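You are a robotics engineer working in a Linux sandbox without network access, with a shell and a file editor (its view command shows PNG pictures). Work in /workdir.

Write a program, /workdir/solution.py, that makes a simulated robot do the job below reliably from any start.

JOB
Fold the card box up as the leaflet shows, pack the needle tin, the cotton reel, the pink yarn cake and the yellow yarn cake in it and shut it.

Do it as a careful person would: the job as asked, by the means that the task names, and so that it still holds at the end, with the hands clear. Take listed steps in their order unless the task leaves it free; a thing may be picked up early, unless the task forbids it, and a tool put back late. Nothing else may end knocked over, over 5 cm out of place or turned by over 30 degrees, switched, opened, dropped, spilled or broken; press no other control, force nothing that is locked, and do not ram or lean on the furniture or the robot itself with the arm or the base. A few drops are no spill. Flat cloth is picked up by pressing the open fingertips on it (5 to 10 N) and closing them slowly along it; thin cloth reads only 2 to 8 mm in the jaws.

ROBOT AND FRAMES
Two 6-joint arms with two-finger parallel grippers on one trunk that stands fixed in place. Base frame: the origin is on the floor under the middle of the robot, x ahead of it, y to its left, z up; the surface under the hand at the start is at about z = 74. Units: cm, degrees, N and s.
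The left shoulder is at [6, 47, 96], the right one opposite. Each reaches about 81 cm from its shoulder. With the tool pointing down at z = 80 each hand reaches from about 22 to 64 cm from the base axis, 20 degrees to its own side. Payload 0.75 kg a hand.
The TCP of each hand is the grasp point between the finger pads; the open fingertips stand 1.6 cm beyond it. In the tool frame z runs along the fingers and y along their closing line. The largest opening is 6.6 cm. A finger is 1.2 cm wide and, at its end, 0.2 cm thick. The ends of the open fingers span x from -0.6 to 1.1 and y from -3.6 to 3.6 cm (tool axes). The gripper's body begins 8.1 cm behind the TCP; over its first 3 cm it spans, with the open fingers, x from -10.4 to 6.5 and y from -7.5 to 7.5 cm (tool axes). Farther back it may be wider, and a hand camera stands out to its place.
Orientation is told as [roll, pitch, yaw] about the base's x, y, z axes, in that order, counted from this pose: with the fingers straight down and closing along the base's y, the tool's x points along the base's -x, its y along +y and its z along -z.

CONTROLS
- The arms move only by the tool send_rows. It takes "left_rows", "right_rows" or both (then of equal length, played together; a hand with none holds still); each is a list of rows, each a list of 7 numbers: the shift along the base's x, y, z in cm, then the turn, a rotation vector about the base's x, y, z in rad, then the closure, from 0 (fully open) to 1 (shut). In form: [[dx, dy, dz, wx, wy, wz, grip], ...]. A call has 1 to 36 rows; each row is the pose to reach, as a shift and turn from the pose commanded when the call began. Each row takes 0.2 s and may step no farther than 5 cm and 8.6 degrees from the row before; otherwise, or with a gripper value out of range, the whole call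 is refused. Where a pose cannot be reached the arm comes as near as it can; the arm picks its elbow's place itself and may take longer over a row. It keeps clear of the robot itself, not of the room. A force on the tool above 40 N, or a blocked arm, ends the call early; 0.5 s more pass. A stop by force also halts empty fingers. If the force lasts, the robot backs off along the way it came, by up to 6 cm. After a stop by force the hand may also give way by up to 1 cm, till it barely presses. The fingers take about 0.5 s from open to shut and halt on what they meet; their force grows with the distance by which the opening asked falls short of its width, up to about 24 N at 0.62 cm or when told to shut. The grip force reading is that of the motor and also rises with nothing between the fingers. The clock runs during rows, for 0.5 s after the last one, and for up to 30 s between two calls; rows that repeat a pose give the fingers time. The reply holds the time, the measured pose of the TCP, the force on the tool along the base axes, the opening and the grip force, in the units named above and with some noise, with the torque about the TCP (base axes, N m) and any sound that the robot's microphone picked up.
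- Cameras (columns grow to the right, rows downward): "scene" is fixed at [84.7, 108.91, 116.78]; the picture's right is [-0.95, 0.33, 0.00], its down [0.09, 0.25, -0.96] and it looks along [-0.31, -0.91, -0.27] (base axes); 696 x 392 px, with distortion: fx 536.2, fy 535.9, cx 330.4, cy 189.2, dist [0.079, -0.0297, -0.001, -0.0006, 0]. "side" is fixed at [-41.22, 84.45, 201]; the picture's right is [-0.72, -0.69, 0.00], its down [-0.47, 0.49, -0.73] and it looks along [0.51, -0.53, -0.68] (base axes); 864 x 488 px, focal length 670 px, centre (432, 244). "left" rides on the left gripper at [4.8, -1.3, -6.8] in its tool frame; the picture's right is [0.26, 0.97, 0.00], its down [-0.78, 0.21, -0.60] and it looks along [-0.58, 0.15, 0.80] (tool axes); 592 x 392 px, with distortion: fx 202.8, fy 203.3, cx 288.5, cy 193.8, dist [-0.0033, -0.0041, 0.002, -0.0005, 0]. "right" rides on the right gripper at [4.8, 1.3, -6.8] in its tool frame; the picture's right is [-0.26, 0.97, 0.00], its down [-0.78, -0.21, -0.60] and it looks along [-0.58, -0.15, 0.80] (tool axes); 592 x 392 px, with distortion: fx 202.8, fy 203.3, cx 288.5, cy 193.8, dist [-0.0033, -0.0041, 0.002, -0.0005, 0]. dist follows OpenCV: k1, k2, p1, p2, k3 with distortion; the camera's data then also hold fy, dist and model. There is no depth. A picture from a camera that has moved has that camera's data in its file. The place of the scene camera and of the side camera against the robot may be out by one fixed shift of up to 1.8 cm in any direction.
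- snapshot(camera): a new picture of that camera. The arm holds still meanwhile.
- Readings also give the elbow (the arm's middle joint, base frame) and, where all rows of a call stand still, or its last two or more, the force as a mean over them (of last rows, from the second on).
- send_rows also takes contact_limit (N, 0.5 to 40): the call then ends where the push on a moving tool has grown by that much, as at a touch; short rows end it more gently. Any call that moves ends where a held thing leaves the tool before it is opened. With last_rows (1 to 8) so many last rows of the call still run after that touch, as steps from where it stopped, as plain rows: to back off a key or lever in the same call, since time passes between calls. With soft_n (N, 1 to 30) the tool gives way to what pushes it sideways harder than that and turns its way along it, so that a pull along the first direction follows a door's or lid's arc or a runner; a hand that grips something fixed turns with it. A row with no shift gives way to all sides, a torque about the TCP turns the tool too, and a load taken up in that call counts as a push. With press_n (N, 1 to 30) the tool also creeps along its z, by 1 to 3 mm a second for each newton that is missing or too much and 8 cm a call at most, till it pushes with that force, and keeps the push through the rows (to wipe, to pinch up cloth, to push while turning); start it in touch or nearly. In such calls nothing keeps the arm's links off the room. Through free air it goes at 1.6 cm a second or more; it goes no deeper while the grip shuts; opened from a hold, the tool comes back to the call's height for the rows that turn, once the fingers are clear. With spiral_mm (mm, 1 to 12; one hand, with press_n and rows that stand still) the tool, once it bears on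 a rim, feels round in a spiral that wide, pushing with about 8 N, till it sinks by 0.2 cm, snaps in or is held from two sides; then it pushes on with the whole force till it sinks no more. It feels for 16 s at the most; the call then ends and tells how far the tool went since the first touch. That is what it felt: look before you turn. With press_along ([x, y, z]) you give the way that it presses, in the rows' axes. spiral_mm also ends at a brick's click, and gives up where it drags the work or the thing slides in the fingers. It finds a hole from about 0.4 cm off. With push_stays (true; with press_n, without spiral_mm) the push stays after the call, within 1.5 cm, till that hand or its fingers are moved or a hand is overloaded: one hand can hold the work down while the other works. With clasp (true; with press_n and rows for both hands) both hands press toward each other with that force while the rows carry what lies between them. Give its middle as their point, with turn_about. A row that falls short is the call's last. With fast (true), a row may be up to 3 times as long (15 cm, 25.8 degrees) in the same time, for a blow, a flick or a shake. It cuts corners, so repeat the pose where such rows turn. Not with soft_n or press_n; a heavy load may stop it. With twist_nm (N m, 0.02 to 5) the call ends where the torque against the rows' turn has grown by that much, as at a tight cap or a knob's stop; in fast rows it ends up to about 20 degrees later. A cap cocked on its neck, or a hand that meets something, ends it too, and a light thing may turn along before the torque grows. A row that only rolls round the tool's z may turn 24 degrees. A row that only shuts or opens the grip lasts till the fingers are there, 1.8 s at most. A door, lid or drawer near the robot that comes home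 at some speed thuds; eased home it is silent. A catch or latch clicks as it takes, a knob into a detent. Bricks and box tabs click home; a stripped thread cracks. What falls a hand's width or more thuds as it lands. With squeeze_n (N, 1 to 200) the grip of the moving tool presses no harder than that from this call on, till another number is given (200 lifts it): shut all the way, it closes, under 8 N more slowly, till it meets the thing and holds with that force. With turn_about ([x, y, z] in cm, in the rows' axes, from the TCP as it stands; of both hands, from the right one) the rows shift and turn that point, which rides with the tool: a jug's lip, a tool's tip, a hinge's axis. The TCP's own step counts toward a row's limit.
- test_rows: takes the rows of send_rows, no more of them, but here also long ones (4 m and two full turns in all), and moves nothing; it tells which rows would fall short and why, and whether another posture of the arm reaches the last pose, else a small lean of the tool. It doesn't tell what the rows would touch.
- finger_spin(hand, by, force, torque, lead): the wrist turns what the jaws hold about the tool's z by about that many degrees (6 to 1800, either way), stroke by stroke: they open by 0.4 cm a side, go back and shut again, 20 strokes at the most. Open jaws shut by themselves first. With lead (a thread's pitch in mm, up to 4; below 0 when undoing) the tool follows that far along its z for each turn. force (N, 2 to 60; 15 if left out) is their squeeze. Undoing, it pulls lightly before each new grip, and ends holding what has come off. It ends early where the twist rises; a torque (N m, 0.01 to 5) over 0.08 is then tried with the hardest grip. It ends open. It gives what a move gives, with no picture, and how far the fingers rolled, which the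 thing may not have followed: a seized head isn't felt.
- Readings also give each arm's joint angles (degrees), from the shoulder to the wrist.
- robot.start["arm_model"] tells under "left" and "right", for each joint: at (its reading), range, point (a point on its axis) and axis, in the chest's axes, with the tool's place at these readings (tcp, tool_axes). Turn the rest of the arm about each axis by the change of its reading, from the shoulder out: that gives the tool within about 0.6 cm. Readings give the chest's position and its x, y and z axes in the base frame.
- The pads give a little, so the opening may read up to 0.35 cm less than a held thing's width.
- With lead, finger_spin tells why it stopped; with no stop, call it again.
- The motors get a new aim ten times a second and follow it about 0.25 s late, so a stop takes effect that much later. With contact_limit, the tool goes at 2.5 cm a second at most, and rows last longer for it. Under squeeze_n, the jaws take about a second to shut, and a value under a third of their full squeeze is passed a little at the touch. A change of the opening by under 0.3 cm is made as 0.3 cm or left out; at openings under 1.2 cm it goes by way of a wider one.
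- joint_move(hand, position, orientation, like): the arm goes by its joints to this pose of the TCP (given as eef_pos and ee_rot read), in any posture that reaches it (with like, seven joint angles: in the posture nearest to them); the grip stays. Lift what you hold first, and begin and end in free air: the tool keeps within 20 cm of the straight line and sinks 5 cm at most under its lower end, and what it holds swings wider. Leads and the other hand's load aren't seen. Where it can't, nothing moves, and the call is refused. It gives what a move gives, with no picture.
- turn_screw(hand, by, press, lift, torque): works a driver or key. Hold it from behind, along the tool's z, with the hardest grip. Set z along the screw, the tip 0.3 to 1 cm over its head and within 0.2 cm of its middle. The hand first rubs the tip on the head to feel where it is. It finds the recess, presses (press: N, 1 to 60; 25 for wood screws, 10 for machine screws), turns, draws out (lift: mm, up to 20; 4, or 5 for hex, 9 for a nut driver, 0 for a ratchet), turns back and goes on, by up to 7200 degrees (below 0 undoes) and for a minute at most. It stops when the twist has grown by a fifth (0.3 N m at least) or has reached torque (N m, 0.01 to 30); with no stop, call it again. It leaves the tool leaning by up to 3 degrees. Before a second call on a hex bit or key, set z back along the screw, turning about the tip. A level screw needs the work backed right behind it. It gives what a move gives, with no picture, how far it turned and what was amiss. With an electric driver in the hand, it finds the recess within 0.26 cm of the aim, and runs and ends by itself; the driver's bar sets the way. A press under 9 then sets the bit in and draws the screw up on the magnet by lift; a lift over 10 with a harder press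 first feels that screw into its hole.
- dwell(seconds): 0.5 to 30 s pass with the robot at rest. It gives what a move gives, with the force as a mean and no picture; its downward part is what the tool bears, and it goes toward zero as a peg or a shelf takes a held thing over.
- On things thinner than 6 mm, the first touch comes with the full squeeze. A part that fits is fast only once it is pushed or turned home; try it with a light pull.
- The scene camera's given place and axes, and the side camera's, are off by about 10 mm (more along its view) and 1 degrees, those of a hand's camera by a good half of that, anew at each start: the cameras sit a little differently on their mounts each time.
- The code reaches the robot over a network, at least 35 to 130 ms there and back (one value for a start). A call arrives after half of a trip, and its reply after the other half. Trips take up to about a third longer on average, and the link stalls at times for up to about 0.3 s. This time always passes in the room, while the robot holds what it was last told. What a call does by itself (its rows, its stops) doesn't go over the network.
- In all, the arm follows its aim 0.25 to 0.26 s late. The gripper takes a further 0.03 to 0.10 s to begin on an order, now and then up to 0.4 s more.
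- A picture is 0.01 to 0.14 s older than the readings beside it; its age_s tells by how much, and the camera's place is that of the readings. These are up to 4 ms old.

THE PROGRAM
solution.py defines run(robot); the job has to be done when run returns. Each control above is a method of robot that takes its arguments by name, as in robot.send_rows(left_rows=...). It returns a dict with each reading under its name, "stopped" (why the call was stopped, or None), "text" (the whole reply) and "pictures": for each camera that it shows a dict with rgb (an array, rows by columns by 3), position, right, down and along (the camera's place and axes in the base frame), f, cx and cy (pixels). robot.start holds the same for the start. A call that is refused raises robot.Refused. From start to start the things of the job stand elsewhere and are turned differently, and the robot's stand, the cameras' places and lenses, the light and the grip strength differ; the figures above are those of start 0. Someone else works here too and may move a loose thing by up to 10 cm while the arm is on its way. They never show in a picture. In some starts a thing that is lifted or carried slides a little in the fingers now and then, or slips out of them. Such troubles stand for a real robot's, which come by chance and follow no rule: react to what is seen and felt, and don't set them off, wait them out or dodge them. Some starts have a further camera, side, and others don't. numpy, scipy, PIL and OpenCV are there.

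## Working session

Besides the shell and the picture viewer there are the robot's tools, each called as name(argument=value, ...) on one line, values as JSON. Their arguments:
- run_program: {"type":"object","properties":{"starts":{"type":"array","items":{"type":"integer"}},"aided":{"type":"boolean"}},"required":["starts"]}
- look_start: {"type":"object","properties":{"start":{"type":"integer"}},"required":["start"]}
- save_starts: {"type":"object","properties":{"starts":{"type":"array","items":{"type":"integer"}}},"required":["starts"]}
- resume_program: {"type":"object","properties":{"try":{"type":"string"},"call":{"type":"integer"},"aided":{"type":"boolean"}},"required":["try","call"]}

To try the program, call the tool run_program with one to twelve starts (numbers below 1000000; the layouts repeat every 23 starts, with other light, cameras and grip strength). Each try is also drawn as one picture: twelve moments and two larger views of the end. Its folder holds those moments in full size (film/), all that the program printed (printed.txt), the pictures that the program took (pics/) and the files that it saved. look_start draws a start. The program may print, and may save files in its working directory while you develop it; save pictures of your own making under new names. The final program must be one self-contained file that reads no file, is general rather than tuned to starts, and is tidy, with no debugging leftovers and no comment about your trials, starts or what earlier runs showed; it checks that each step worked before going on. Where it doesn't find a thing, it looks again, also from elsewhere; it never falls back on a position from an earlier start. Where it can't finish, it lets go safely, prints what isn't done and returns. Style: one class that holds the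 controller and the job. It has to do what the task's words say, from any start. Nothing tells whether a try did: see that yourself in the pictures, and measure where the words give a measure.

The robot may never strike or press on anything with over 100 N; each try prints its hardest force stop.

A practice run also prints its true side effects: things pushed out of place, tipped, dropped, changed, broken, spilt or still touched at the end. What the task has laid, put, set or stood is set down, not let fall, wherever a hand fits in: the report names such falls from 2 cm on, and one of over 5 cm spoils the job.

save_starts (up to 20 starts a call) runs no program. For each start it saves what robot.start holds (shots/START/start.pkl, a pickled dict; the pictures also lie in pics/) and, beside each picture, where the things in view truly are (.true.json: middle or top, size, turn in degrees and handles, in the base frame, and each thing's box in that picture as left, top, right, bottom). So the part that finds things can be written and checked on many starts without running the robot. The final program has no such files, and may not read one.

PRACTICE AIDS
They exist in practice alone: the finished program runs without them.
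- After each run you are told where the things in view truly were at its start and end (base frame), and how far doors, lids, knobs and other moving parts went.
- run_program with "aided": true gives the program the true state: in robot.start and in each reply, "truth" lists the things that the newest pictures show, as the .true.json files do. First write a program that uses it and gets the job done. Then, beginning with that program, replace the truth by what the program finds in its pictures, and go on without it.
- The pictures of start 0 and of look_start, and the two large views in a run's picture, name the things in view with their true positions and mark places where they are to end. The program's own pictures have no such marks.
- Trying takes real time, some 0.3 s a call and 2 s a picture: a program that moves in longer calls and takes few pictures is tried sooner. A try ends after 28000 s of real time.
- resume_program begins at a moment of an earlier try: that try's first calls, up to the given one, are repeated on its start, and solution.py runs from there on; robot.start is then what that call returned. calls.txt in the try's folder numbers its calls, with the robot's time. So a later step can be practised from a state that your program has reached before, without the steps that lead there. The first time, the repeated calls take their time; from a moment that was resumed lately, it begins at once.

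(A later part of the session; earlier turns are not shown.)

```bash
cd /workdir; sed -n 1,380p prog/d_job.py
```

```text
    # Getting ready.

    def until(self, done, act, tries=4):
        """Act and check till a step has worked; after a mishap, back off and begin with a look."""
        for attempt in range(tries + 1):
            try:
                if done():
                    return
                if attempt < tries:
                    act(attempt)
            except (RuntimeError, self.robot.Refused):
                self.back_off()
        raise RuntimeError('it did not work in several tries')

    def post(self, hand, place, leaning):
        """A way in the box frame from one in the base frame that is given for the left hand."""
        k = HANDS[hand]
        tool = lean(k * leaning[0], leaning[1], k * leaning[2])
        return Way(self.in_box_frame((place[0], k * place[1])) + vec(0, 0, place[2]),
                   self.axes.T @ tool * vec(1, self.mirror, 1), OPEN)

    def survey(self):
        """Look round with both hands, find the blank and calibrate the arms on it."""
        views = [self.read_picture(hand, self.robot.start['pictures'][hand]) for hand in HANDS]
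        for hand in HANDS:
            self.travel(hand, self.post(hand, *SURVEY[-1]))
        for posts in (SURVEY, SEARCH, SURVEY):
            for hand in HANDS:
                for post in posts:
                    self.travel(hand, self.post(hand, *post), hold=2)
                    views.append(self.snapshot(hand))
                self.travel(hand, self.post(hand, *SURVEY[-1]))
            if self.find_blank(views):
                self.surveyed = views
                return
            views = []
        raise RuntimeError('the blank is not to be seen')

    def fit_blank(self, views, reach):
        fits = [self.fit_box(view, PANELS, reach=reach, floating=True) for view in views]
        return [fit for fit in fits if fit.share > 0.8 and len(fit.points) > 25]

    def find_blank(self, views):
        fingers = {}
        for hand in HANDS:
            trials = [self.fit_fingers(view) for view in views if view.hand == hand][-3:]
            self.mounts[hand], fingers[hand] = max(
                trials, key=lambda trial: (np.abs(trial[1](trial[0])) < 1).sum())
        for view in views:
            self.place_camera(view, self.offsets[view.hand], self.mounts[view.hand])
        guesses = []
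        for mirror in (1, -1):
            self.origin, self.axes = vec(42, 0, TABLE_HEIGHT), np.diag(vec(1, mirror, 1))
            self.search_box(views, range(-90, 91, 3), 35)
            guesses.append((sum(fit.share ** 4 for fit in self.fit_blank(views, 30)),
                            mirror, self.origin, self.axes))
        _, self.mirror, self.origin, self.axes = max(guesses)
        self.front, self.back = ('right', 'left')[::self.mirror]
        for reach in (30, 12, 5):
            fits = self.fit_blank(views, reach)
            error = self.calibrate(fits, fingers)
            for view in views:
                self.place_camera(view, self.offsets[view.hand], self.mounts[view.hand])
        self.find_table_edge(views)
        counts = [sum(fit.view.hand == hand for fit in fits) for hand in HANDS]
        return error < 1 and min(counts) >= 3

    def find_table_edge(self, views):
        """Find the line from which on all pictures agree in showing the table's top."""
        xs, ys = np.arange(15, 38, 0.5), np.arange(-50, 51)
        seen, table = np.zeros(len(xs)), np.zeros(len(xs))
        for view in views:
            blank = cv2.dilate(self.box_mask(view, self.angles, self.origin, self.axes),
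                               np.ones((9, 9)))
            lit = (view.light > -0.9) * (1 - blank)
            seen += self.rectified(view, lit, xs, ys).sum(1)
            table += self.rectified(view, lit * (view.kinds == OUTSIDE), xs, ys).sum(1)
        self.table_edge = xs[np.argmax(table > 0.88 * seen)]

    def find_things(self):
        for name in THINGS:
            sightings = [sighting for view in self.surveyed
                         for sighting in self.find_thing(view, name)]
            if sightings:
                self.places[name] = min(sightings, key=lambda sighting: sighting[1])[0]
            else:
                self.search_thing(name)

    def search_thing(self, name):
        """Look for a thing from place after place, first on the side where it was last seen."""
        last = self.places.get(name, np.zeros(3))[1]
        for hand in sorted(HANDS, key=lambda hand: -HANDS[hand] * last):
            for other in HANDS:
                self.stand_by(other)
            for post in SEARCH:
                self.travel(hand, self.post(hand, *post), hold=2)
                sightings = self.find_thing(self.snapshot(hand), name)
                if sightings:
                    self.places[name] = sightings[0][0]
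                    self.stand_by(hand)
                    return
        raise RuntimeError(f'the {name} is not to be seen')

    def in_the_way(self, name, place):
        """Whether a thing there is in the work area or in the blank's way to it."""
        radius = THINGS[name].length / 2
        spot = place[:2] * vec(1, self.mirror)
        if np.linalg.norm(spot - np.clip(spot, *WORK_AREA)) < radius:
            return True
        shift, turn = self.way_to(FOLDING_Y, near=True)
        rim = np.vstack([flat.rim for flat in PANELS.values()]) - self.in_box_frame(place)
        return any(np.linalg.norm((rim + self.in_box_frame(place)) @ rot(z=part * turn).T
                                  + part * shift - self.in_box_frame(place), axis=1).min()
                   < radius + 2.5 for part in np.linspace(0.2, 1, 9))

    def parking_place(self, name):
        """The nearest bare spot of table that is out of the way."""
        here = self.places[name]
        others = [place[:2] for other, place in self.places.items() if other != name]
        spots = [vec(x, np.sign(here[1]) * y) for x in range(30, 55, 2) for y in range(34, 53, 2)]
        for spot in sorted(spots, key=lambda spot: np.linalg.norm(spot - here[:2])):
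            if (spot[0] > self.table_edge + 6 and not self.in_the_way(name, spot * vec(1, 0.95))
                    and all(np.linalg.norm(spot - other) > 11 for other in others)):
                return spot
        raise RuntimeError(f'there is no room to put the {name} aside')

    def clear_work_area(self):
        def blocking():
            return [name for name, place in self.places.items() if self.in_the_way(name, place)]

        def put_aside(_):
            name = blocking()[0]
            hand = self.sight_thing(name)
            if name in blocking():
                spot = self.parking_place(name)
                self.pick_up(hand, name)
                self.carry(hand, name, self.in_box_frame(spot), 4.5)
                self.places[name] = vec(*spot, self.places[name][2])
        self.until(lambda: not blocking(), put_aside, 10)
        for hand in HANDS:
            self.stand_by(hand)

    # Moving the box.

    def way_to(self, y, near):
        """The shift and the turn, in the box frame, that put the box square at its work place:
        near the robot to reach its far panels, else with room and table round its near ones."""
        x = NEAR_X if near else max(FAR_X, self.table_edge + 11)
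        return self.in_box_frame((x, self.mirror * y)), heading(self.axes[0])

    def bring_box(self, y, look, near=False):
        for _ in range(8):
            shift, turn = self.way_to(y, near)
            if (np.abs(self.axes @ shift)[:2] < (0.9, 1.8)).all() and abs(turn) < 4:
                return
            slide = self.pull_tray if self.angles['inner wall'] > 45 else self.drag_blank
            slide(shift, turn)
            self.origin, self.axes = self.origin + self.axes @ shift, self.axes @ rot(z=turn)
            for hand in HANDS:
                self.stand_by(hand)
            look()
        raise RuntimeError('the box does not slide into place')

    def drag_blank(self, shift, turn):
        """Slide the blank under the fingertips of both hands, which outrun it a little.

        It turns much more readily while it slides, so a short way gets a detour.
        """
        detour = vec(0, -np.clip(abs(turn) - np.linalg.norm(shift), 0, 4), 0)
        ways = {}
        for hand, y in ((self.back, 18), (self.front, -4)):
            self.press(hand, 0, y, lean(90 * np.sign(y), 25, 90 * np.sign(y)), 0, 8)
            path = [1.15 * part * shift + (1 - abs(2 * part - 1)) * detour
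                    + rot(z=1.3 * part * turn) @ vec(0, y, 0.45) for part in np.linspace(0, 1, 7)]
            ways[hand] = [Way(tip, push=1.3 * unit(tip - before) + vec(0, 0, -8))
                          for before, tip in zip(path, path[1:])]
            ways[hand] += [Way(push=vec(0, 0, -8)), Way(push=NO_PUSH)]
        self.move(ways, step=1)
        self.move({hand: [Way(self.aim(hand).tip + vec(0, 0, 8))] for hand in HANDS})

    def grip_tray(self):
        self.travel(self.front, Way(TRAY_GRIP + vec(0, 0, 5), lean(0, 0, 180), 3.3))
        self.go(self.front, Way(TRAY_GRIP), Way(opening=0), hold=3)
        if not 0.5 < self.gap(self.front) < 1.3:
            raise RuntimeError('the front wall is not between the fingers')

    def pull_tray(self, shift, turn):
        self.stand_by(self.back, 38)
        self.grip_tray()
        self.go(self.front, Way(shift + rot(z=turn) @ TRAY_GRIP, lean(0, 0, 180 + turn)), step=1.2,
                hold=2)
        self.go(self.front, Way(opening=2.6), hold=2)

    # Folding.

    def fold_flank(self, name, hand, y, crease, width, roll, opening, most, seconds):
        """Fold a side or a wing while the other hand holds the card down.

        The outer fingertip lifts the panel's edge by friction, then bends the panel far past
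        upright, since the crease springs back by two fifths.
        """
        s = name[1]
        home, holder = (1, self.front) if hand == self.back else (-1, self.back)

        def at(out, up, push=(0, 0), roll=roll, tilt=0, gap=opening, aside=0):
            outer = vec(s * (crease + out), y + home * aside, up + 0.48 * sind(tilt))
            return Way(outer - vec(s * cosd(roll), 0, -sind(roll)) * gap / 2,
                       rot(y=s * roll) @ lean(90 * home, tilt, 90 * home), gap,
                       vec(-s * push[0], 0, push[1]))

        def bending(angle, force=1):
            force *= 2.5 + max(angle - 120, 0) / 30
            out, up = rot(z=angle)[:2, :2] @ vec(width - 1.25, -HALF_CARD) + vec(0, HALF_CARD)
            return at(out, up, force * vec(sind(angle), cosd(angle)), 0, 30, 2.5, 1.5)

        def go(ways, brace=0, **pace):
            held = [Way(push=vec(s * brace, 0, -20))] * len(ways)
            self.move({hand: ways, holder: held}, **pace)

        def lift(rest, force, angles):
            edge, below = width * cosd(rest), max(width * sind(rest) - 0.15, 0)
            go([at(edge + 0.7, 0.9), at(edge + 0.6, 0.3), at(edge + 0.55, 0, (0, -2))], step=1.5,
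               hold=2)
            go([at(edge - 0.22, 0, (3, -2)), at(edge - 0.22, 0.15, (force, 0))], 0.6 * force,
               step=0.3, hold=3)
            go([at(width * cosd(a) - 0.22, width * sind(a) - below, (force, 0)) for a in angles],
               0.6 * force, step=0.33, hold=2)

        rest = max(self.angles[name], 0)
        out = width + 0.7 if rest < 40 else width * cosd(rest - 20) + 1
        self.travel(hand, at(out, 9, gap=opening if rest < 40 else OPEN))
        if not self.push[holder].any():
            self.press(holder, -s * 4.3, y + 1.5, lean(90, 38, 90), 0, 20)
        if rest < 7:
            lift(0, 6.5, (10, 32))
            go([at(width + 0.9, 3)], step=1.5)
            rest = 12
        if rest < 40:
            lift(rest, 4.5, np.linspace(rest, 52, 4)[1:])
            if rest < 22 and s * (self.aim(hand).tip - self.tip(hand))[0] > 1.7:
                go([at(width + 1.5, 5)], step=1.5)
                return
        else:
            go([at(out, 2.5, gap=OPEN)])
        go([at(width * (0.9 * cosd(a) + 0.1 * (cosd(a) - sind(a) + part)) + HALF_CARD * sind(a),
               width * part, (force, 0), 0, tilt, gap)
            for a, part, force, tilt, gap in ((55, 0.62, 4, 13, 0.75 * opening),
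                                              (72, 0.66, 3, 30, 2.5))], step=0.6)
        go([bending(a) for a in (90, 105, 120, 135, most)], step=0.6, hold=2)
        told = most
        for _ in range(5):
            tip = self.tip(hand)
            reached = heading((s * tip[0] - crease + 1.25, tip[2] - 0.38)) + 1
            if reached > most - 2.5:
                break
            told = min(told + most - reached, most + 30)
            go([bending(told)], step=0.3, hold=2)
        self.wait(seconds)
        go([bending(a, 0) for a in (140, 120, 100)]
           + [at(1.6, up, (0, 0), 0, 30, 2.5) for up in (width - 1, 8)], step=1.2)
        self.angles[name] = 0.59 * reached

    def fold_side(self, s):
        name = 'side', s
        panels = [part for part in PANELS if part[0] not in ('front ear', 'back ear')]
        look = partial(self.look, self.front, 4 * s, -13, [name], panels)

        def done():
            self.stand_by(self.back)
            look()
            return self.angles[name] > 84

        def act(attempt):
            self.bring_box(FOLDING_Y, look, near=s > 0)
            more = min(90 - self.angles[name], 5 * attempt) if self.angles[name] > 70 else 0
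            self.fold_flank(name, self.front, -6.5 if s > 0 else -2, 8.15, 5.32, 3.5, OPEN,
                            149 + more, 9)
        self.until(done, act, 7)

    def fold_ear(self, name):
        """Take an ear between the fingers and swing it in, far past square."""
        s = name[1]
        k, hand, holder = (1, self.back, self.front) if name[0] == 'back ear' else (
            -1, self.front, self.back)
        look = partial(self.look, hand, 3 * s, 13 * k, [name],
                       [part for part in PANELS if part == name or part[0] != name[0]])

        def at(angle, height=3.2, opening=0.0):
            wall = 8.15 + (height - HALF_CARD) * cosd(self.angles['side', s])
            return Way(vec(s * (wall - 4.5 * sind(angle)), k * (8.31 + 4.5 * cosd(angle)), height),
                       lean(0, 0, k * s * (90 + angle)), opening)

        def done():
            look()
            return self.angles[name] > 80

        def act(attempt):
            if not self.push[holder].any():
                self.bring_box(FOLDING_Y, look)
                self.press(holder, 0, -11.5 * k, lean(-90 * k, 38, -90 * k), OPEN, 20)
            start, most = max(self.angles[name], -15), 156 + 3 * attempt
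            self.travel(hand, at(start, 7.5, 5.5))
            self.go(hand, at(start, 3.2, 5.5), at(start, 3.2, 1.5), at(start), step=1.5, hold=2)
            if not 0.08 < self.gap(hand) < 0.5:
                raise RuntimeError('the ear is not between the fingers')
            self.go(hand, *map(at, np.linspace(start, most, 26)), hold=20)
            self.go(hand, *map(at, np.linspace(most, 90, 11)), at(90, 3.2, 2.4), at(90, 3.2, 2.4),
                    at(90, 7.5, 2.4), step=1.5)
            self.angles[name] = 90.0
        self.until(done, act)

    def fold_ears(self):
        for end, hand in (('front ear', self.front), ('back ear', self.back)):
            self.stand_by(self.front if hand == self.back else self.back)
            for s in (-1, 1):
                self.angles[end, s] = min(self.angles[end, s], -12.0)
            for s in (-1, 1):
                self.fold_ear((end, s))

    def at_front(self, out, up, roll=3.5, opening=OPEN, push=(0, 0), finger=1):
        """The front hand's outer (1) or inner (-1) fingertip, from the front wall's crease."""
        middle = vec(0, -8.66 - out, up) + finger * vec(0, cosd(roll), sind(roll)) * opening / 2
        return Way(middle, rot(x=roll) @ lean(0, 0, 180), opening, vec(0, *push))

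    def work_front(self, ways, brace=0, **pace):
        held = [Way(push=vec(0, -brace, -25))] * len(ways)
        self.move({self.front: ways, self.back: held}, **pace)

    def hold_floor(self, look):
        if not self.push[self.back].any():
            self.bring_box(FOLDING_Y, look)
            self.press(self.back, 0, 7, lean(90, 38, 90), 0, 25)

    def raise_front_wall(self):
        """Lift the front strip's edge by friction, roll the fingertip under it and raise it."""
        at, go = self.at_front, self.work_front
        look = partial(self.look, self.front, 0, -15, ['front wall'])

        def done():
            look()
            return self.angles['front wall'] > 33

        def act(attempt):
            self.hold_floor(look)
            force = 3.5 + 0.7 * attempt
            self.travel(self.front, at(11.7, 8))
            go([at(11.7, 1), at(11.7, 0.3), at(11.7, 0.3)], step=2)
            go([at(11.7, 0, push=(0, -4))], step=1, hold=1)
            go([at(10.9, 0, push=(force, -4)), at(10.8, 1.2, 12, push=(force, 0))], 3, step=0.33)
            go([at(10.2, 2.8, 35, push=(2.5, 0.5))], 3, step=0.4)
            go([at(9.7 * cosd(a) + HALF_CARD * sind(a), HALF_CARD + 9.7 * sind(a), roll,
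                   push=1.5 * vec(sind(a), cosd(a)))
                for a, roll in ((25, 50), (45, 45), (65, 35), (90, 30))], step=0.7, hold=3)
            go([at(5, 8.3, 30), at(9, 6, 30), at(15.5, 5, 30)])
            self.angles['front wall'] = 42.0
        self.stand_by(self.back)
        self.until(done, act)

    def lock_front_wall(self):
        """Roll the inner wall over the ears and press its tabs into the floor's slots."""
        at, go = self.at_front, self.work_front

        def on_inner_wall(angle):
            top = min(0.85 * angle, 90)
            return (vec(0, 5.46) + 0.66 * vec(-sind(top), cosd(top))
                    + rot(z=angle)[:2, :2] @ vec(HALF_CARD, 3.4))

        def astride(angle, outer, force, shift=(0, 0)):
            span = on_inner_wall(angle) - vec(0.1, outer)
            return at(*(on_inner_wall(angle) + shift), heading((-span[0], span[1])),
                      np.hypot(*span), (0, -force), -1)

        def bend_inner_wall():
            low = min(self.angles['front wall'] - 7, 60)
            self.travel(self.front, at(15.5, 3, 30))
            go([at(9.5 * cosd(low) + 0.4, 9.5 * sind(low), 30, 4.8, finger=-1)]
               + [at(9.3 * cosd(a) + 0.4, 9.3 * sind(a), 30, 4.8, 1.5 * vec(sind(a), cosd(a)), -1)
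                  for a in np.linspace(low, 90, 4)[1:]], step=0.9)
            go([at(*(on_inner_wall(a) + vec(0.2, 0)), 30, 4.8, 2 * vec(cosd(a), -sind(a)), -1)
                for a in (20, 40, 60, 75)], step=0.6)
```

```bash
cd /workdir; sed -n 381,731p prog/d_job.py
```

```text
        def done():
            self.look(self.front, 0, -9, ['front wall'])
            return self.angles['front wall'] > 78 and 'click' in self.sounds

        def act(attempt):
            self.hold_floor(lambda: self.look(self.front, 0, -9))
            if self.angles['inner wall']:
                self.travel(self.front, astride(90, 3.2, 0, (8, 0.6)))
                go([astride(90, 3.2, 0, (0, 0.6))], step=0.8)
            else:
                bend_inner_wall()
            self.angles.update({'front wall': 90.0, 'wall top': 84.0, 'inner wall': 96.0})
            for stage in ((90, 3.2, 3), (105, 2.8, 5), (120, 2.5, 5), (135, 2.2, 4), (150, 2.0, 3),
                          (165, 1.8, 2)):
                go([astride(*stage)], step=0.4)
            go([at(-2.7, 0.9, 0, 2.9, (0, -2), -1)], step=0.4)
            go([at(-1.5, 0.9, 0, 1.7, (0, -2), -1), at(-0.33, 0.9, 0, 0, (0, -2))], step=0.3, hold=4)
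            go([at(-0.33, 0.9, 0, 0, (0, -2))], hold=8, squeeze_n=5 + attempt)
            go([at(-0.33, 0.4, 0, 0, (0, -14 - 2 * attempt))], step=0.2, hold=3)
            go([at(-0.33, 0.5, 0, 1.1, (0, -2), 0)], hold=4, squeeze_n=200)
            go([at(-0.33, 0.9, 0, 3, finger=0), at(-0.33, 7, 0, 3, finger=0)])
            if 'click' in self.sounds:
                go([Way(vec(0, -7.85, 8), lean(0, 0, 270), OPEN), Way(vec(0, -7.85, 5.9))], hold=2)
                go([Way(vec(0, -7.85, 5.7), push=vec(0, 0, -20))], hold=4)
                go([Way(vec(0, -7.85, 9), push=NO_PUSH)])
        self.sounds = ''
        self.until(done, act)
        self.stand_by(self.back)

    @staticmethod
    def on_lid(wall, lid, along, off):
        """A point along the lid from its crease and off its middle plane, toward the inside."""
        crease = vec(0, 8.66, HALF_CARD) + rot(x=wall) @ vec(0, 5.28, 0)
        return crease + rot(x=wall + lid) @ vec(0, along, off)

    def look_at_tray(self):
        self.look(self.front, 0, -8)

    def fold_back_wall(self):
        """Tip the tray back till the lid's end stays off the table, then raise the lid from below."""
        crease = vec(0, 8.66, 0)

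        def tipped(angle):
            return Way(crease + rot(x=-angle) @ (TRAY_GRIP - crease),
                       rot(x=-angle) @ lean(0, 0, 180))

        def raised(*steps):
            return [Way(self.on_lid(angle, 0, along, -0.3)) for angle, along in steps]

        def done():
            self.stand_by(self.front)
            self.look(self.back, 0, 24, ['back wall'])
            return self.angles['back wall'] > 17

        def act(attempt):
            self.stand_by(self.back)
            self.look_at_tray()
            self.bring_box(LID_Y, self.look_at_tray, near=True)
            self.travel(self.back, Way(vec(0, 38, 16), lean(90, 50, 90), 0))
            self.grip_tray()
            most = 40 + 4 * attempt
            self.go(self.front, *map(tipped, np.linspace(0, most, 5)), step=1.5, hold=15)
            self.go(self.front, *map(tipped, np.linspace(most, 0, 5)), Way(push=vec(0, 0, -3)),
                    step=1.5, hold=3)
            self.go(self.back, Way(vec(0, 37, 1)), Way(vec(0, 29, 1)), step=1.5)
            self.go(self.back, *raised((10, 15), (20, 15), (35, 14.8), (50, 14.5), (65, 14),
                                       (80, 13.5), (88, 13.5)), step=1.2, hold=10)
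            self.go(self.back, *raised((80, 13.8), (65, 13.8), (50, 13.8), (35, 13.8)),
                    Way(vec(0, 34, 8)), Way(vec(0, 38, 18)), step=1.5)
            self.go(self.front, Way(opening=2.6, push=NO_PUSH), hold=2)
            self.angles['back wall'] = 25.0
        self.until(done, act)

    def fold_on_lid(self, name, s, along, least, fold):
        """Fold a wing or the flap while the front hand holds the lid flat on the table."""
        def arc(*angles):
            return [Way(self.on_lid(angle, 0, along, 0.3) - vec(4 * s, 0, 0)) for angle in angles]

        def look_at_lid():
            self.stand_by(self.front)
            self.look(self.back, 0, 24, ['back wall'])

        def done():
            nonlocal rest
            if not self.push[self.front].any():
                look_at_lid()
                self.bring_box(LID_Y, look_at_lid, near=s > 0)
                self.stand_by(self.back, 38)
                rest = self.angles['back wall']
                self.travel(self.front, arc(50)[0]._replace(tool=lean(270, 38, 270), opening=0))
                self.go(self.front, *arc(35, 25, 15, 5, 0), Way(push=vec(0, 0, -20)), step=1.5)
                self.angles['back wall'] = 0.0
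            self.look(self.back, 4 * s, 30, [name], LID_PANELS)
            return self.angles[name] > least

        rest = self.angles['back wall']
        self.until(done, fold, 7)
        self.stand_by(self.back, 38)
        self.go(self.front, Way(push=NO_PUSH), *arc(5, 15, 25, 35, 50), step=1.5)
        self.angles['back wall'] = rest

    def fold_wing(self, s):
        name = 'wing', s

        def fold(attempt):
            more = 4 * attempt if self.angles[name] > 70 else 0
            self.fold_flank(name, self.back, 24.5, 7.7, 4.52, 10, 4.5, 158 + more, 7)
        self.fold_on_lid(name, s, 9.56, 88, fold)

    def fold_flap(self):
        """Fold the flap not quite square, so that it will bear on the front wall from inside."""
        width = 4.58

        def at(out, up, roll=3.5, opening=OPEN, push=(0, 0)):
            middle = vec(0, 30.25 + out, up) + vec(0, -cosd(roll), sind(roll)) * opening / 2
            return Way(middle, rot(x=-roll) @ lean(0, 0, 180), opening, vec(0, -push[0], push[1]))

        def bending(angle, roll=30, opening=5, force=3.5):
            out, up = rot(z=angle)[:2, :2] @ vec(width - 1.3, -HALF_CARD) + vec(0, HALF_CARD)
            return at(out, up, roll, opening, force * vec(sind(angle), cosd(angle)))

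        def go(ways, brace=0, **pace):
            held = [Way(push=vec(0, brace, -25))] * len(ways)
            self.move({self.back: ways, self.front: held}, **pace)

        def fold(attempt):
            force = 4 + 0.8 * attempt
            outside = [at(width + 0.6, 1), at(width + 0.6, 0.3), at(width + 0.6, 0, push=(0, -4))]
            touch = at(width - 0.22, 0, push=(force, -4))
            self.travel(self.back, at(width + 0.6, 9))
            if self.angles['flap'] < 25:
                go(outside, step=1.5, hold=1)
                go([touch] + [at(width * cosd(a) - 0.22, width * sind(a), push=(force, 0))
                              for a in (10, 20, 30)], 3, step=0.33, hold=3)
                go([at(width + 1.2, 3)] + outside, step=1.5, hold=1)
                go([touch, at(width - 0.3, 0.6, 12, push=(force, 0)),
                    at(width - 0.7, 1.2, 35, push=(3.5, 1))], 3, step=0.25)
            else:
                go([at(width + 0.6, 1.2), at(width - 0.7, 1.2, 35)], step=1.5)
            go([at(width - 1.7, 1.9, 45, push=(3, 1.5))], 3, step=0.25)
            go([bending(60, 40, OPEN), bending(90, 30, OPEN), bending(118)], step=0.5, hold=2)
            self.wait(3)
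            go([bending(90, force=0), bending(60, force=0), at(4, width - 1.5, 30, 5),
                at(7, 7, 30, 5)], step=1.2)
            self.angles['flap'] = 73.0
        self.fold_on_lid('flap', 0, 3.6, 52, fold)

    # Packing.

    def grasp(self, hand, name):
        """The way at which the hand can take a thing with least risk of touching anything else."""
        thing, place = THINGS[name], self.places[name]
        target = vec(*place[:2], self.origin[2] + 0.9)
        inward = heading(SHOULDER[hand] - target)
        cameras = (place[2], place[2] + 180) if thing.length > thing.width else (
            inward + np.arange(0, 360, 15))
        body = np.array([(x, y, z) for x, half, z in ((-11.8, 3, -11), (6, 3, -8.5), (0, 7.6, -8.5))
                         for y in (half, -half)])
        others = [other[:2] for key, other in self.places.items() if key != name]
        choices = []
        for camera in cameras:
            for tilt in (0, 10, 20, 30, 40, 48, -10, -20):
                tool = lean(inward, tilt, camera)
                wrist = target - tool @ (FINGERTIP + vec(0, 0, WRIST_TO_TCP)) - SHOULDER[hand]
                roll = abs(wrapped(camera - inward))
                if np.linalg.norm(wrist) > WRIST_REACH - 0.5 or roll > 160:
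                    continue
                points = target + body @ tool.T
                leaflet = np.minimum(points[:, 0] - 55, 32 - np.abs(points[:, 1])).max()
                fingers = [target[:2] + s * 4.2 * tool[:2, 1] for s in (1, -1)]
                room = min([np.linalg.norm(f - other) for f in fingers for other in others] + [6])
                cost = (abs(tilt) / 10 + 20 * abs(tool[2, 1]) + roll / 90 + max(leaflet, 0) - 2 * room
                        + max(np.abs(points[:, 1]).max() - 60, 0) + max(20 - points[:, 0].min(), 0))
                choices.append((cost, Way(self.in_box_frame(place) + vec(0, 0, 0.9),
                                          self.axes.T @ tool * vec(1, self.mirror, 1), OPEN)))
        for _, way in sorted(choices, key=lambda choice: choice[0])[:25]:
            if self.within_reach(hand, way):
                return way
        raise RuntimeError(f'the {name} is out of reach')

    def within_reach(self, hand, way):
        rows = []
        final = self.joints_for(hand, way.tip, way.tool)
        above = self.joints_for(hand, way.tip + vec(0, 0, 10), way.tool)
        for joints in ((self.goal[hand] + above) / 2, above, final):
            load = self.deflection(hand, joints, NO_PUSH)
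            rows.append(self.as_row(hand, *self.arm(hand, joints + load / 2)[:2], 0.0))
        return 'fall short' not in self.robot.test_rows(**{hand + '_rows': rows})['text']

    def sight_thing(self, name):
        """Bring the nearer hand over a thing, ready to take it, and find it anew from there."""
        for _ in range(6):
            expected = self.places[name]
            hand, other = ('left', 'right') if expected[1] > 0 else ('right', 'left')
            if abs((self.origin + self.axes @ self.aim(other).tip)[1] - expected[1]) < 35:
                self.stand_by(other)
            way = self.grasp(hand, name)
            self.travel(hand, way._replace(tip=way.tip - 9 * way.tool[:, 2]), hold=2)
            sightings = self.find_thing(self.snapshot(hand), name)
            if sightings:
                self.places[name] = sightings[0][0]
                if np.linalg.norm((self.places[name] - expected)[:2]) < 1.5:
                    return hand
            else:
                self.search_thing(name)
        raise RuntimeError(f'the {name} does not stay in view')

    def holds(self, hand, name):
        return abs(self.gap(hand) - THINGS[name].grip) < 0.55

    def pick_up(self, hand, name):
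        way = self.grasp(hand, name)
        self.go(hand, way._replace(tip=way.tip - 3 * way.tool[:, 2]), hold=1)
        self.go(hand, way._replace(tip=2 * way.tip - self.tip(hand) - 3 * way.tool[:, 2]), step=1.5)
        self.go(hand, Way(opening=0), hold=6, squeeze_n=8)
        if not self.holds(hand, name):
            raise RuntimeError(f'the {name} is not between the fingers')

    def carry(self, hand, name, goal, height, tool=None):
        """Carry the held thing at a height, set it down and let go of it."""
        start, goal = self.aim(hand).tip, goal + vec(0, 0, 0.9)
        self.carrying = True
        try:
            self.go(hand, Way(vec(*start[:2], height)), Way(vec(*goal[:2], height), tool))
            self.go(hand, Way(goal + vec(0, 0, 2)), Way(goal), step=1.5, hold=2)
        finally:
            self.carrying = False
            self.places[name][:2] = (self.origin + self.axes @ self.tip(hand))[:2]
        if not self.holds(hand, name):
            raise RuntimeError(f'the {name} has slipped')
        self.go(hand, Way(opening=min(THINGS[name].width + 1.2, OPEN)), hold=3, squeeze_n=200)
        self.go(hand, Way(goal + vec(0, 0, 8)))

    def is_packed(self, name):
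        return np.abs(self.in_box_frame(self.places[name])).max() < 6.5

    def pack(self, name):
        def act(_):
            hand = self.sight_thing(name)
            if self.is_packed(name):
                return
            home = 1 if hand == self.back else -1
            x, y = THINGS[name].slot
            self.stand_by(self.front if hand == self.back else self.back)
            self.pick_up(hand, name)
            self.carry(hand, name, vec(x, home * y + 0.15, 2 * HALF_CARD),
                       self.clear_height() + 1 if hand == self.back else 9, lean(0, 0, 180))
            self.stand_by(hand)

        self.stand_by(self.back)
        self.look_at_tray()
        if not any(map(self.is_packed, THINGS)):
            self.bring_box(PACKING_Y, self.look_at_tray)
        self.until(lambda: self.is_packed(name), act, 6)

    # Shutting.

    def shut_lid(self):
        """Raise the back wall, fold the lid over it and tuck the flap in behind the front wall."""
        def behind(tip, tilt, opening):
            return Way(tip + vec(0, cosd(tilt), -sind(tilt)) * opening / 2, lean(90, tilt, 180),
                       opening)

        def astride(lid, height=4.6, y=8.75):
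            wall = vec(0, y, height)
            top = min((self.on_lid(90, lid, along, -HALF_CARD) for along in np.arange(3, 8, 0.02)),
                      key=lambda point: abs(np.linalg.norm(point - wall) - 6.5))
            return Way((wall + top) / 2, lean(90, heading((y - top[1], top[2] - height)), 180), 6.5)

        def on_flap(lid, flap, along):
            return Way(self.on_lid(90, lid, 16.31, 0) + rot(x=90 + lid + flap) @ vec(0, along, -0.45))

        def look():
            self.stand_by(self.back)
            self.look(self.front, 0, -12, ['back wall', 'lid'], guesses=LID_STATES)

        def done():
            look()
            return self.angles['back wall'] + self.angles['lid'] > 171

        def tuck():
            front, back = self.front, self.back
            self.bring_box(PACKING_Y, look)
            self.travel(back, behind(vec(0, 33, 4), 50, 0) if self.angles['lid'] < 25
                        else astride(48, 4.6, 9.7)._replace(tip=vec(0, 22, 7)))
            self.travel(front, Way(vec(0, -12, 6), lean(270, 55, 270), 4))
            self.go(front, Way(vec(0, -8.95, 3.5)), step=1.5)
            if self.angles['lid'] < 25:
                self.go(back, *[behind(self.on_lid(a, 0, 13.5, -0.3), 50, 0)
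                                for a in np.linspace(self.angles['back wall'] - 10, 90, 7)], step=1.2)
                self.go(back, *[behind(self.on_lid(90, lid, along, -0.2), tilt, opening)
                                for lid, along, tilt, opening
                                in ((15, 12, 50, 0), (28, 9, 50, 3), (38, 6.5, 48, 6.5))], step=0.8)
            self.angles.update(LID_STATES[1])
            self.go(back, astride(48, 4.6, 9.7), astride(58, 4.5, 9.5), astride(64), astride(69),
                    step=0.8, hold=2)
            self.go(front, Way(vec(0, -13, 4.5)), Way(vec(0, -13, 11)), on_flap(69, 35, 3), step=1.2)
            self.go(front, *[on_flap(69, flap, 3) for flap in (55, 75, 95, 114)], step=0.5, hold=2)
            self.move({front: [on_flap(78, 110, 2.3)], back: [astride(78, 4.4)]}, step=0.25, hold=2)
            self.go(front, Way(vec(0, -10, 7)), Way(vec(0, -14, 10)), step=1)

        def act(_):
            leaving = astride(91.5, 4.2).tip + vec(0, 2, 3)
            if self.angles['back wall'] + self.angles['lid'] < 155:
                tuck()
            else:
                self.travel(self.back, astride(84, 4.3)._replace(tip=leaving))
                self.travel(self.front, Way(vec(0, -14, 10), lean(270, 55, 270), 4))
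            self.go(self.back, astride(84, 4.3), astride(90, 4.3), astride(91.5, 4.2), step=0.25)
            self.angles.update(LID_STATES[2])
            self.go(self.front, Way(vec(0, -6, 9), lean(270, 30, 270)))
            self.go(self.front, Way(vec(0, -6, 5.5)), Way(push=vec(0, 0, -6)), step=0.5)
            self.wait(15)
            self.go(self.back, Way(leaving - vec(0, 1.3, 2.7)), Way(leaving), step=0.5)
            self.go(self.front, Way(vec(0, -6, 8), push=NO_PUSH), step=0.5)
        self.until(done, act, 6)
        self.stand_by(self.front)

    # The job.

    def steps(self):
        return [('find the blank', self.survey),
                ('find the things', self.find_things),
                ('clear the work area', self.clear_work_area),
                ('fold up the far side', partial(self.fold_side, 1)),
                ('fold up the near side', partial(self.fold_side, -1)),
                ('fold in the ears', self.fold_ears),
                ('raise the front wall', self.raise_front_wall),
                ('lock the front wall', self.lock_front_wall),
                ('fold the back wall', self.fold_back_wall),
                ('fold the far wing', partial(self.fold_wing, 1)),
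                ('fold the near wing', partial(self.fold_wing, -1)),
                ('fold the flap', self.fold_flap),
                *[(f'pack the {name}', partial(self.pack, name)) for name in THINGS],
                ('shut the lid', self.shut_lid)]

    def run(self):
        steps = self.steps()
        for index, (_, step) in enumerate(steps):
            try:
                step()
            except (RuntimeError, self.robot.Refused) as trouble:
                self.back_off()
                print(f'Not done, as {trouble}:', ', '.join(name for name, _ in steps[index:]))
                return
        print('The box is folded, packed and shut.')


def run(robot):
    BoxPacker(robot).run()
```

```bash
cd /workdir; cat dev.py; cat mkdev.sh build.sh lg.sh; cat t_in.py; cat vw.py; cat ed.py
```

```text
# ---- development harness ----
import base64, pickle, sys, time, traceback
np.set_printoptions(precision=2, suppress=True, linewidth=220)
KEYS = {'front wall': 'front wall', 'wall top': 'wall top', 'inner wall': 'inner wall', 'back wall': 'back wall', 'lid': 'lid', 'flap': 'lid flap'}
def short(n): return n if isinstance(n, str) else f'{n[0]}{n[1]:+d}'
class Proxy:
    def __init__(s, robot, dev):
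        s.r, s.dev, s.Refused, s.start, s.n = robot, dev, robot.Refused, robot.start, 0
    def __getattr__(s, k):
        def call(**kw):
            s.n += 1
            try: rep = getattr(s.r, k)(**kw)
            except s.Refused as e:
                s.dev.log(f'REFUSED {k} {e}'); raise
            s.dev.take(rep); s.last = rep
            return rep
        return call
class Dev(BoxPacker):
    def __init__(s, robot):
        s.T, s.shown, s.f, s.nv, s.t = {}, {}, open('log.txt', 'w'), 0, 0
        super().__init__(Proxy(robot, s)); s.take(robot.start); s.first = 0
    def take(s, rep):
        for t in rep.get('truth') or []: s.T[t['name']] = t
        s.t = rep.get('time_s', s.t)
    def log(s, *a, show=False):
        print(f'[{s.robot.n} {s.t:.0f}s]', *a, file=s.f, flush=True)
        if show: print(f'[{s.robot.n}]', *a)
    def tname(s, n):
        if isinstance(n, str): return 'card box ' + KEYS.get(n, n)
        side = 'right' if n[1] * s.mirror > 0 else 'left'
        return f"card box {side} {'lid wing' if n[0] == 'wing' else n[0]}"
    def true_angles(s): return {n: s.T[s.tname(n)]['now'] for n in PANELS if 'now' in s.T.get(s.tname(n), {})}
    def box_error(s):
        b = s.T.get('card box')
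        if not b: return f'box {s.origin} {heading(s.axes[0] * vec(1, -s.mirror, 1)):.1f}'
        yaw = heading(s.axes[:, 0] * s.mirror)
        return f"box {s.origin} err {s.origin[:2] - b['centre'][:2]} yaw {yaw:.1f} err {wrapped(yaw - b['yaw']):.1f}"
    def where(s, depth=2):
        f, tag = sys._getframe(depth), []
        while f and len(tag) < 2:
            if f.f_code.co_name not in ('move', 'go', 'work_front', 'play', 'note', 'anchor'): tag.append(f'{f.f_code.co_name}:{f.f_lineno}')
            f = f.f_back
        return '<'.join(tag)
    def note(s, reply):
        super().note(reply)
        now = {n: v for n, v in s.true_angles().items() if abs(v - s.shown.get(n, 0)) >= 1}; s.shown.update(now)
        x = ''
        for h in HANDS:
            t, a = s.tip(h), s.aim(h)
            if t[2] < 14 or np.linalg.norm(t - a.tip) > 0.6: x += f" {h[0].upper()}{t.round(1)} d{(t - a.tip).round(1)} F{(vec(*reply[h + '_force']) @ s.axes).round(0)} o{s.gap(h)}"
        s.log(s.where(), x, ' '.join(f'{short(n)}={v}' for n, v in now.items()), ' '.join(re.findall('heard: [^.]*', reply['text'])),
              f"STOP {reply['stopped']}" if reply['stopped'] else '', 'REACH ' + reply['text'][:300] if 'out of reach' in reply['text'] else '')
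    def snapshot(s, hand):
        pic = s.robot.snapshot(camera=hand)['pictures'][hand]; s.nv += 1
        with open(f'view{s.robot.n:03d}.pkl', 'wb') as f:
            pickle.dump(dict(hand=hand, pic={**pic, 'rgb': cv2.imencode('.png', pic['rgb'])[1]}, state=s.state(), truth=dict(s.T), where=s.where()), f)
        return s.read_picture(hand, pic)
    def state(s):
        return {k: v for k, v in s.__dict__.items() if k not in ('robot', 'surveyed', 'f', 'T', 'shown', 'first', 'readings')} | {
            'calls': s.robot.n, 'readings': {k: v for k, v in s.readings.items() if k not in ('pictures', 'truth', 'text')}}
    def fit_box(s, *a, **kw):
        s.lastfit = fit = super().fit_box(*a, **kw); return fit
    def match_box(s, view, steady, panels, hinges, guesses):
        ok = super().match_box(view, steady, panels, hinges, guesses); fit = s.__dict__.pop('lastfit'); T = s.true_angles()
        s.log(f'LOOK ok={ok} share {fit.share:.2f} n={len(fit.points)} sig {fit.sigma[[0, 1, 5]]}', s.box_error(),
              ' '.join(f"{short(n)} {fit.angles[n]:.0f}±{g:.1f}/{T.get(n)}" for n, g in zip(hinges, fit.sigma[6:])))
        return ok
    def find_blank(s, views):
        t = time.process_time(); ok = super().find_blank(views); s.__dict__.pop('lastfit', None)
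        s.log('BLANK', ok, s.mirror, s.box_error(), s.offsets, s.mounts, 'edge', s.table_edge, f'cpu {time.process_time() - t:.0f}'); return ok
    def calibrate(s, fits, fingers):
        e = super().calibrate(fits, fingers); s.log(f'CAL {e:.2f} fits', [(f.view.hand[0], len(f.points)) for f in fits]); return e
    def find_thing(s, view, name, *a, **kw):
        r = super().find_thing(view, name, *a, **kw); t = s.T.get(name)
        if r or 'find_things' not in s.where(): s.log('THING', name, [(p.round(1), round(e, 2)) for p, e in r], t and (t['centre'], t['yaw']))
        return r
    def back_off(s):
        s.log('MISHAP', ' | '.join(f'{f.name}:{f.lineno}' for f in traceback.extract_tb(sys.exc_info()[2])), sys.exc_info()[1], show=True)
        s.mishaps = getattr(s, 'mishaps', 0) + 1
        super().back_off()
        if s.mishaps > MAX_MISHAPS: raise Enough
    def steps(s):
        def wrap(i, name, step):
            def f():
                if i > LAST_STEP: raise Enough
                s.log(f'STEP {i} {name}'); step(); s.__dict__.pop('lastfit', None)
                with open('states.txt', 'a') as g: print(i + 1, s.robot.n, base64.b64encode(pickle.dumps(s.state())).decode(), file=g)
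                s.log(f'DONE {i} {name}', s.box_error(), ' '.join(f'{short(n)}={v}' for n, v in s.true_angles().items() if abs(v) > 3))
            return name, f
        return [wrap(i, *st) for i, st in enumerate(super().steps())][s.first:]
class Enough(Exception): pass
MAX_MISHAPS, LAST_STEP, RESUME = 6, 99, None
def run(robot):
    d = Dev(robot)
    if RESUME:
        st = pickle.loads(base64.b64decode(RESUME[1])); d.first = RESUME[0]; d.robot.n = st.pop('calls')
        if 'left_joint angles' in robot.start: st.pop('readings')
        d.__dict__.update(st)
    try: d.run()
    except Enough: print('enough')
    except Exception:
        d.log('CRASH', traceback.format_exc(), show=True)
    print(f't={d.t:.0f}', ' '.join(f'{short(n)}={v}' for n, v in d.true_angles().items() if abs(v) > 3))
#!/bin/bash
# usage: mkdev.sh [python settings] [run step]   e.g. mkdev.sh "LAST_STEP=4" 079_start5 3
./build.sh; cat main.py dev.py > solution.py; echo "$1" >> solution.py
if [ -n "$2" ]; then l=$(grep "^$3 " runs/$2*/states.txt | tail -1); echo "RESUME=($3,'$(echo $l | cut -d' ' -f3)')" >> solution.py; echo "resume at call $(echo $l | cut -d' ' -f2) of $(ls -d runs/$2*)"; fi
python3 -m py_compile solution.py
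#!/bin/bash
cat prog/a_head.py prog/b_motion.py prog/c_vision.py prog/d_job.py > main.py
#!/bin/bash
# summary of runs: lg.sh 081
for d in runs/$1*; do echo "== $d"; grep -E "${2:-LOOK|DONE|MISHAP|CRASH|STOP|heard}" $d/log.txt | grep -v "find the" | sed -e 's/ sig \[[^]]*\]//' -e 's/ box \[ *\([-0-9.]*\) *\([-0-9.]*\) *[0-9.]* *\]/ (\1 \2)/' -e 's/np.float64//g' | cut -c1-${3:-200}; done
from vw import *
ims=[]
for f in sys.argv[1:]:
    p,v=loadview(f);s=''
    for k in THINGS:
        r=p.find_thing(v,k,0.28);t=p.T[k]['centre']
        px=p.pixels(v,vec(t[0],t[1],p.origin[2]+0.28+THINGS[k].height)+np.array([(cosd(a),sind(a),0) for a in range(0,360,20)])*1.0)
        s+=f' | {k[:4]} '+' '.join(f'{np.linalg.norm(x[0][:2]-t[:2]):.1f}({x[1]:.1f})' for x in r)+' '+str(np.array([np.median(p.sampled(i,px)) for i in (v.redness,v.yellowness,v.light)]))
    print(f[5:-4],s);ims.append(draw(p,v)[130:350,170:430])
sheet(ims,4,sc=1.5)
import sys,pickle,glob
from main import *
np.set_printoptions(precision=2,suppress=True,linewidth=200)
def loadview(f):
    d=pickle.load(open(f,'rb'));p=BoxPacker.__new__(BoxPacker);p.tints={};p.__dict__.update(d['state']);pic=dict(d['pic']);pic['rgb']=cv2.imdecode(pic['rgb'],1)
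    p.rgb=pic['rgb'];p.T=d['truth'];p.where=d['where'];p.file=f
    return p,p.read_picture(d['hand'],pic)
KEYS={'flap':'lid flap'}
def tname(p,n):
    if isinstance(n,str): return 'card box '+KEYS.get(n,n)
    return f"card box {'right' if n[1]*p.mirror>0 else 'left'} {'lid wing' if n[0]=='wing' else n[0]}"
def true_angles(p): return {n:p.T.get(tname(p,n),{}).get('now',0) for n in PANELS}
def draw(p,v,angles=None,kinds=False):
    im=p.rgb[:,:,::-1].copy()
    if kinds: im=(im*0.5+np.where(v.kinds[...,None]>0,(0,100,0),np.where(v.kinds[...,None]<0,(100,0,0),(0,0,0)))).astype(np.uint8)
    if angles is not None:
        for part in p.shape(angles).values():
            for x,y in p.pixels(v,p.origin+part.rim@p.axes.T):
                if 0<x<591 and 0<y<391: im[int(y+.5),int(x+.5)]=(0,0,255)
    im=im[::-1,::-1].copy();cv2.putText(im,p.file[5:-4],(5,15),0,0.5,(0,0,255),1);return im
def sheet(ims,cols,out='v/m.png',sc=1):
    while len(ims)%cols: ims.append(ims[0]*0)
    im=np.vstack([np.hstack(ims[i:i+cols]) for i in range(0,len(ims),cols)]);cv2.imwrite(out,cv2.resize(im,None,fx=sc,fy=sc,interpolation=cv2.INTER_AREA if sc<1 else cv2.INTER_CUBIC))
if __name__=='__main__':
    mode=sys.argv[1];ims=[]
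    for f in sys.argv[3:]:
        p,v=loadview(f)
        if 'r' in mode: ims.append(draw(p,v))
        if 'k' in mode: ims.append(draw(p,v,true_angles(p) if 't' in mode else p.angles,True))
        if 'o' in mode: ims.append(draw(p,v,true_angles(p) if 't' in mode else p.angles))
    sheet(ims,int(sys.argv[2]))
def edit(p,*pairs):
    s=open(p).read()
    for a,b in zip(pairs[::2],pairs[1::2]):
        if isinstance(a,tuple):
            assert s.count(a[0])==1,(s.count(a[0]),a[0]);i=s.index(a[0]);j=s.index(a[1],i) if a[1] else len(s);s=s[:i]+b+s[j:]
        else:
            assert s.count(a)==1,(s.count(a),a);s=s.replace(a,b)
    open(p,'w').write(s)
A,B,C,D='prog/a_head.py','prog/b_motion.py','prog/c_vision.py','prog/d_job.py'
```

```bash
cd /workdir; for d in runs/083*; do f=$(grep -l . $d/log.txt); n=$(grep "STEP 15" $f | head -1 | sed 's/\[\([0-9]*\) .*/\1/'); m=$(grep "STEP 16" $f | head -1 | sed 's/\[\([0-9]*\) .*/\1/'); echo $d $n $m $(ls $d | grep view | tr '\n' ' ' | tail -c 150); done
```

```text
runs/083_start1 492 512 7.pkl view459.pkl view461.pkl view463.pkl view466.pkl view478.pkl view482.pkl view494.pkl view496.pkl view498.pkl view501.pkl view514.pkl view529.pkl
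runs/083_start2 469 485 2.pkl view454.pkl view458.pkl view471.pkl view474.pkl view487.pkl view502.pkl view504.pkl view506.pkl view522.pkl view525.pkl view543.pkl view560.pkl
runs/083_start3 490 506 6.pkl view446.pkl view449.pkl view461.pkl view464.pkl view476.pkl view479.pkl view492.pkl view495.pkl view508.pkl view523.pkl view525.pkl view527.pkl
runs/083_start4 5.pkl view290.pkl view301.pkl view306.pkl view317.pkl view327.pkl view332.pkl view343.pkl view348.pkl view359.pkl view361.pkl view371.pkl view376.pkl
runs/083_start5 401 417 6.pkl view359.pkl view371.pkl view375.pkl view387.pkl view390.pkl view403.pkl view406.pkl view419.pkl view434.pkl view449.pkl view464.pkl view479.pkl
runs/083_start7 1.pkl view113.pkl view137.pkl view139.pkl view159.pkl view173.pkl view185.pkl view197.pkl view209.pkl view221.pkl view233.pkl view249.pkl view265.pkl
runs/083_start8 384 400 0.pkl view343.pkl view355.pkl view358.pkl view370.pkl view373.pkl view386.pkl view389.pkl view402.pkl view418.pkl view435.pkl view451.pkl view469.pkl
runs/083_start9 463 494 8.pkl view431.pkl view443.pkl view445.pkl view447.pkl view449.pkl view452.pkl view465.pkl view468.pkl view480.pkl view484.pkl view496.pkl view511.pkl
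```

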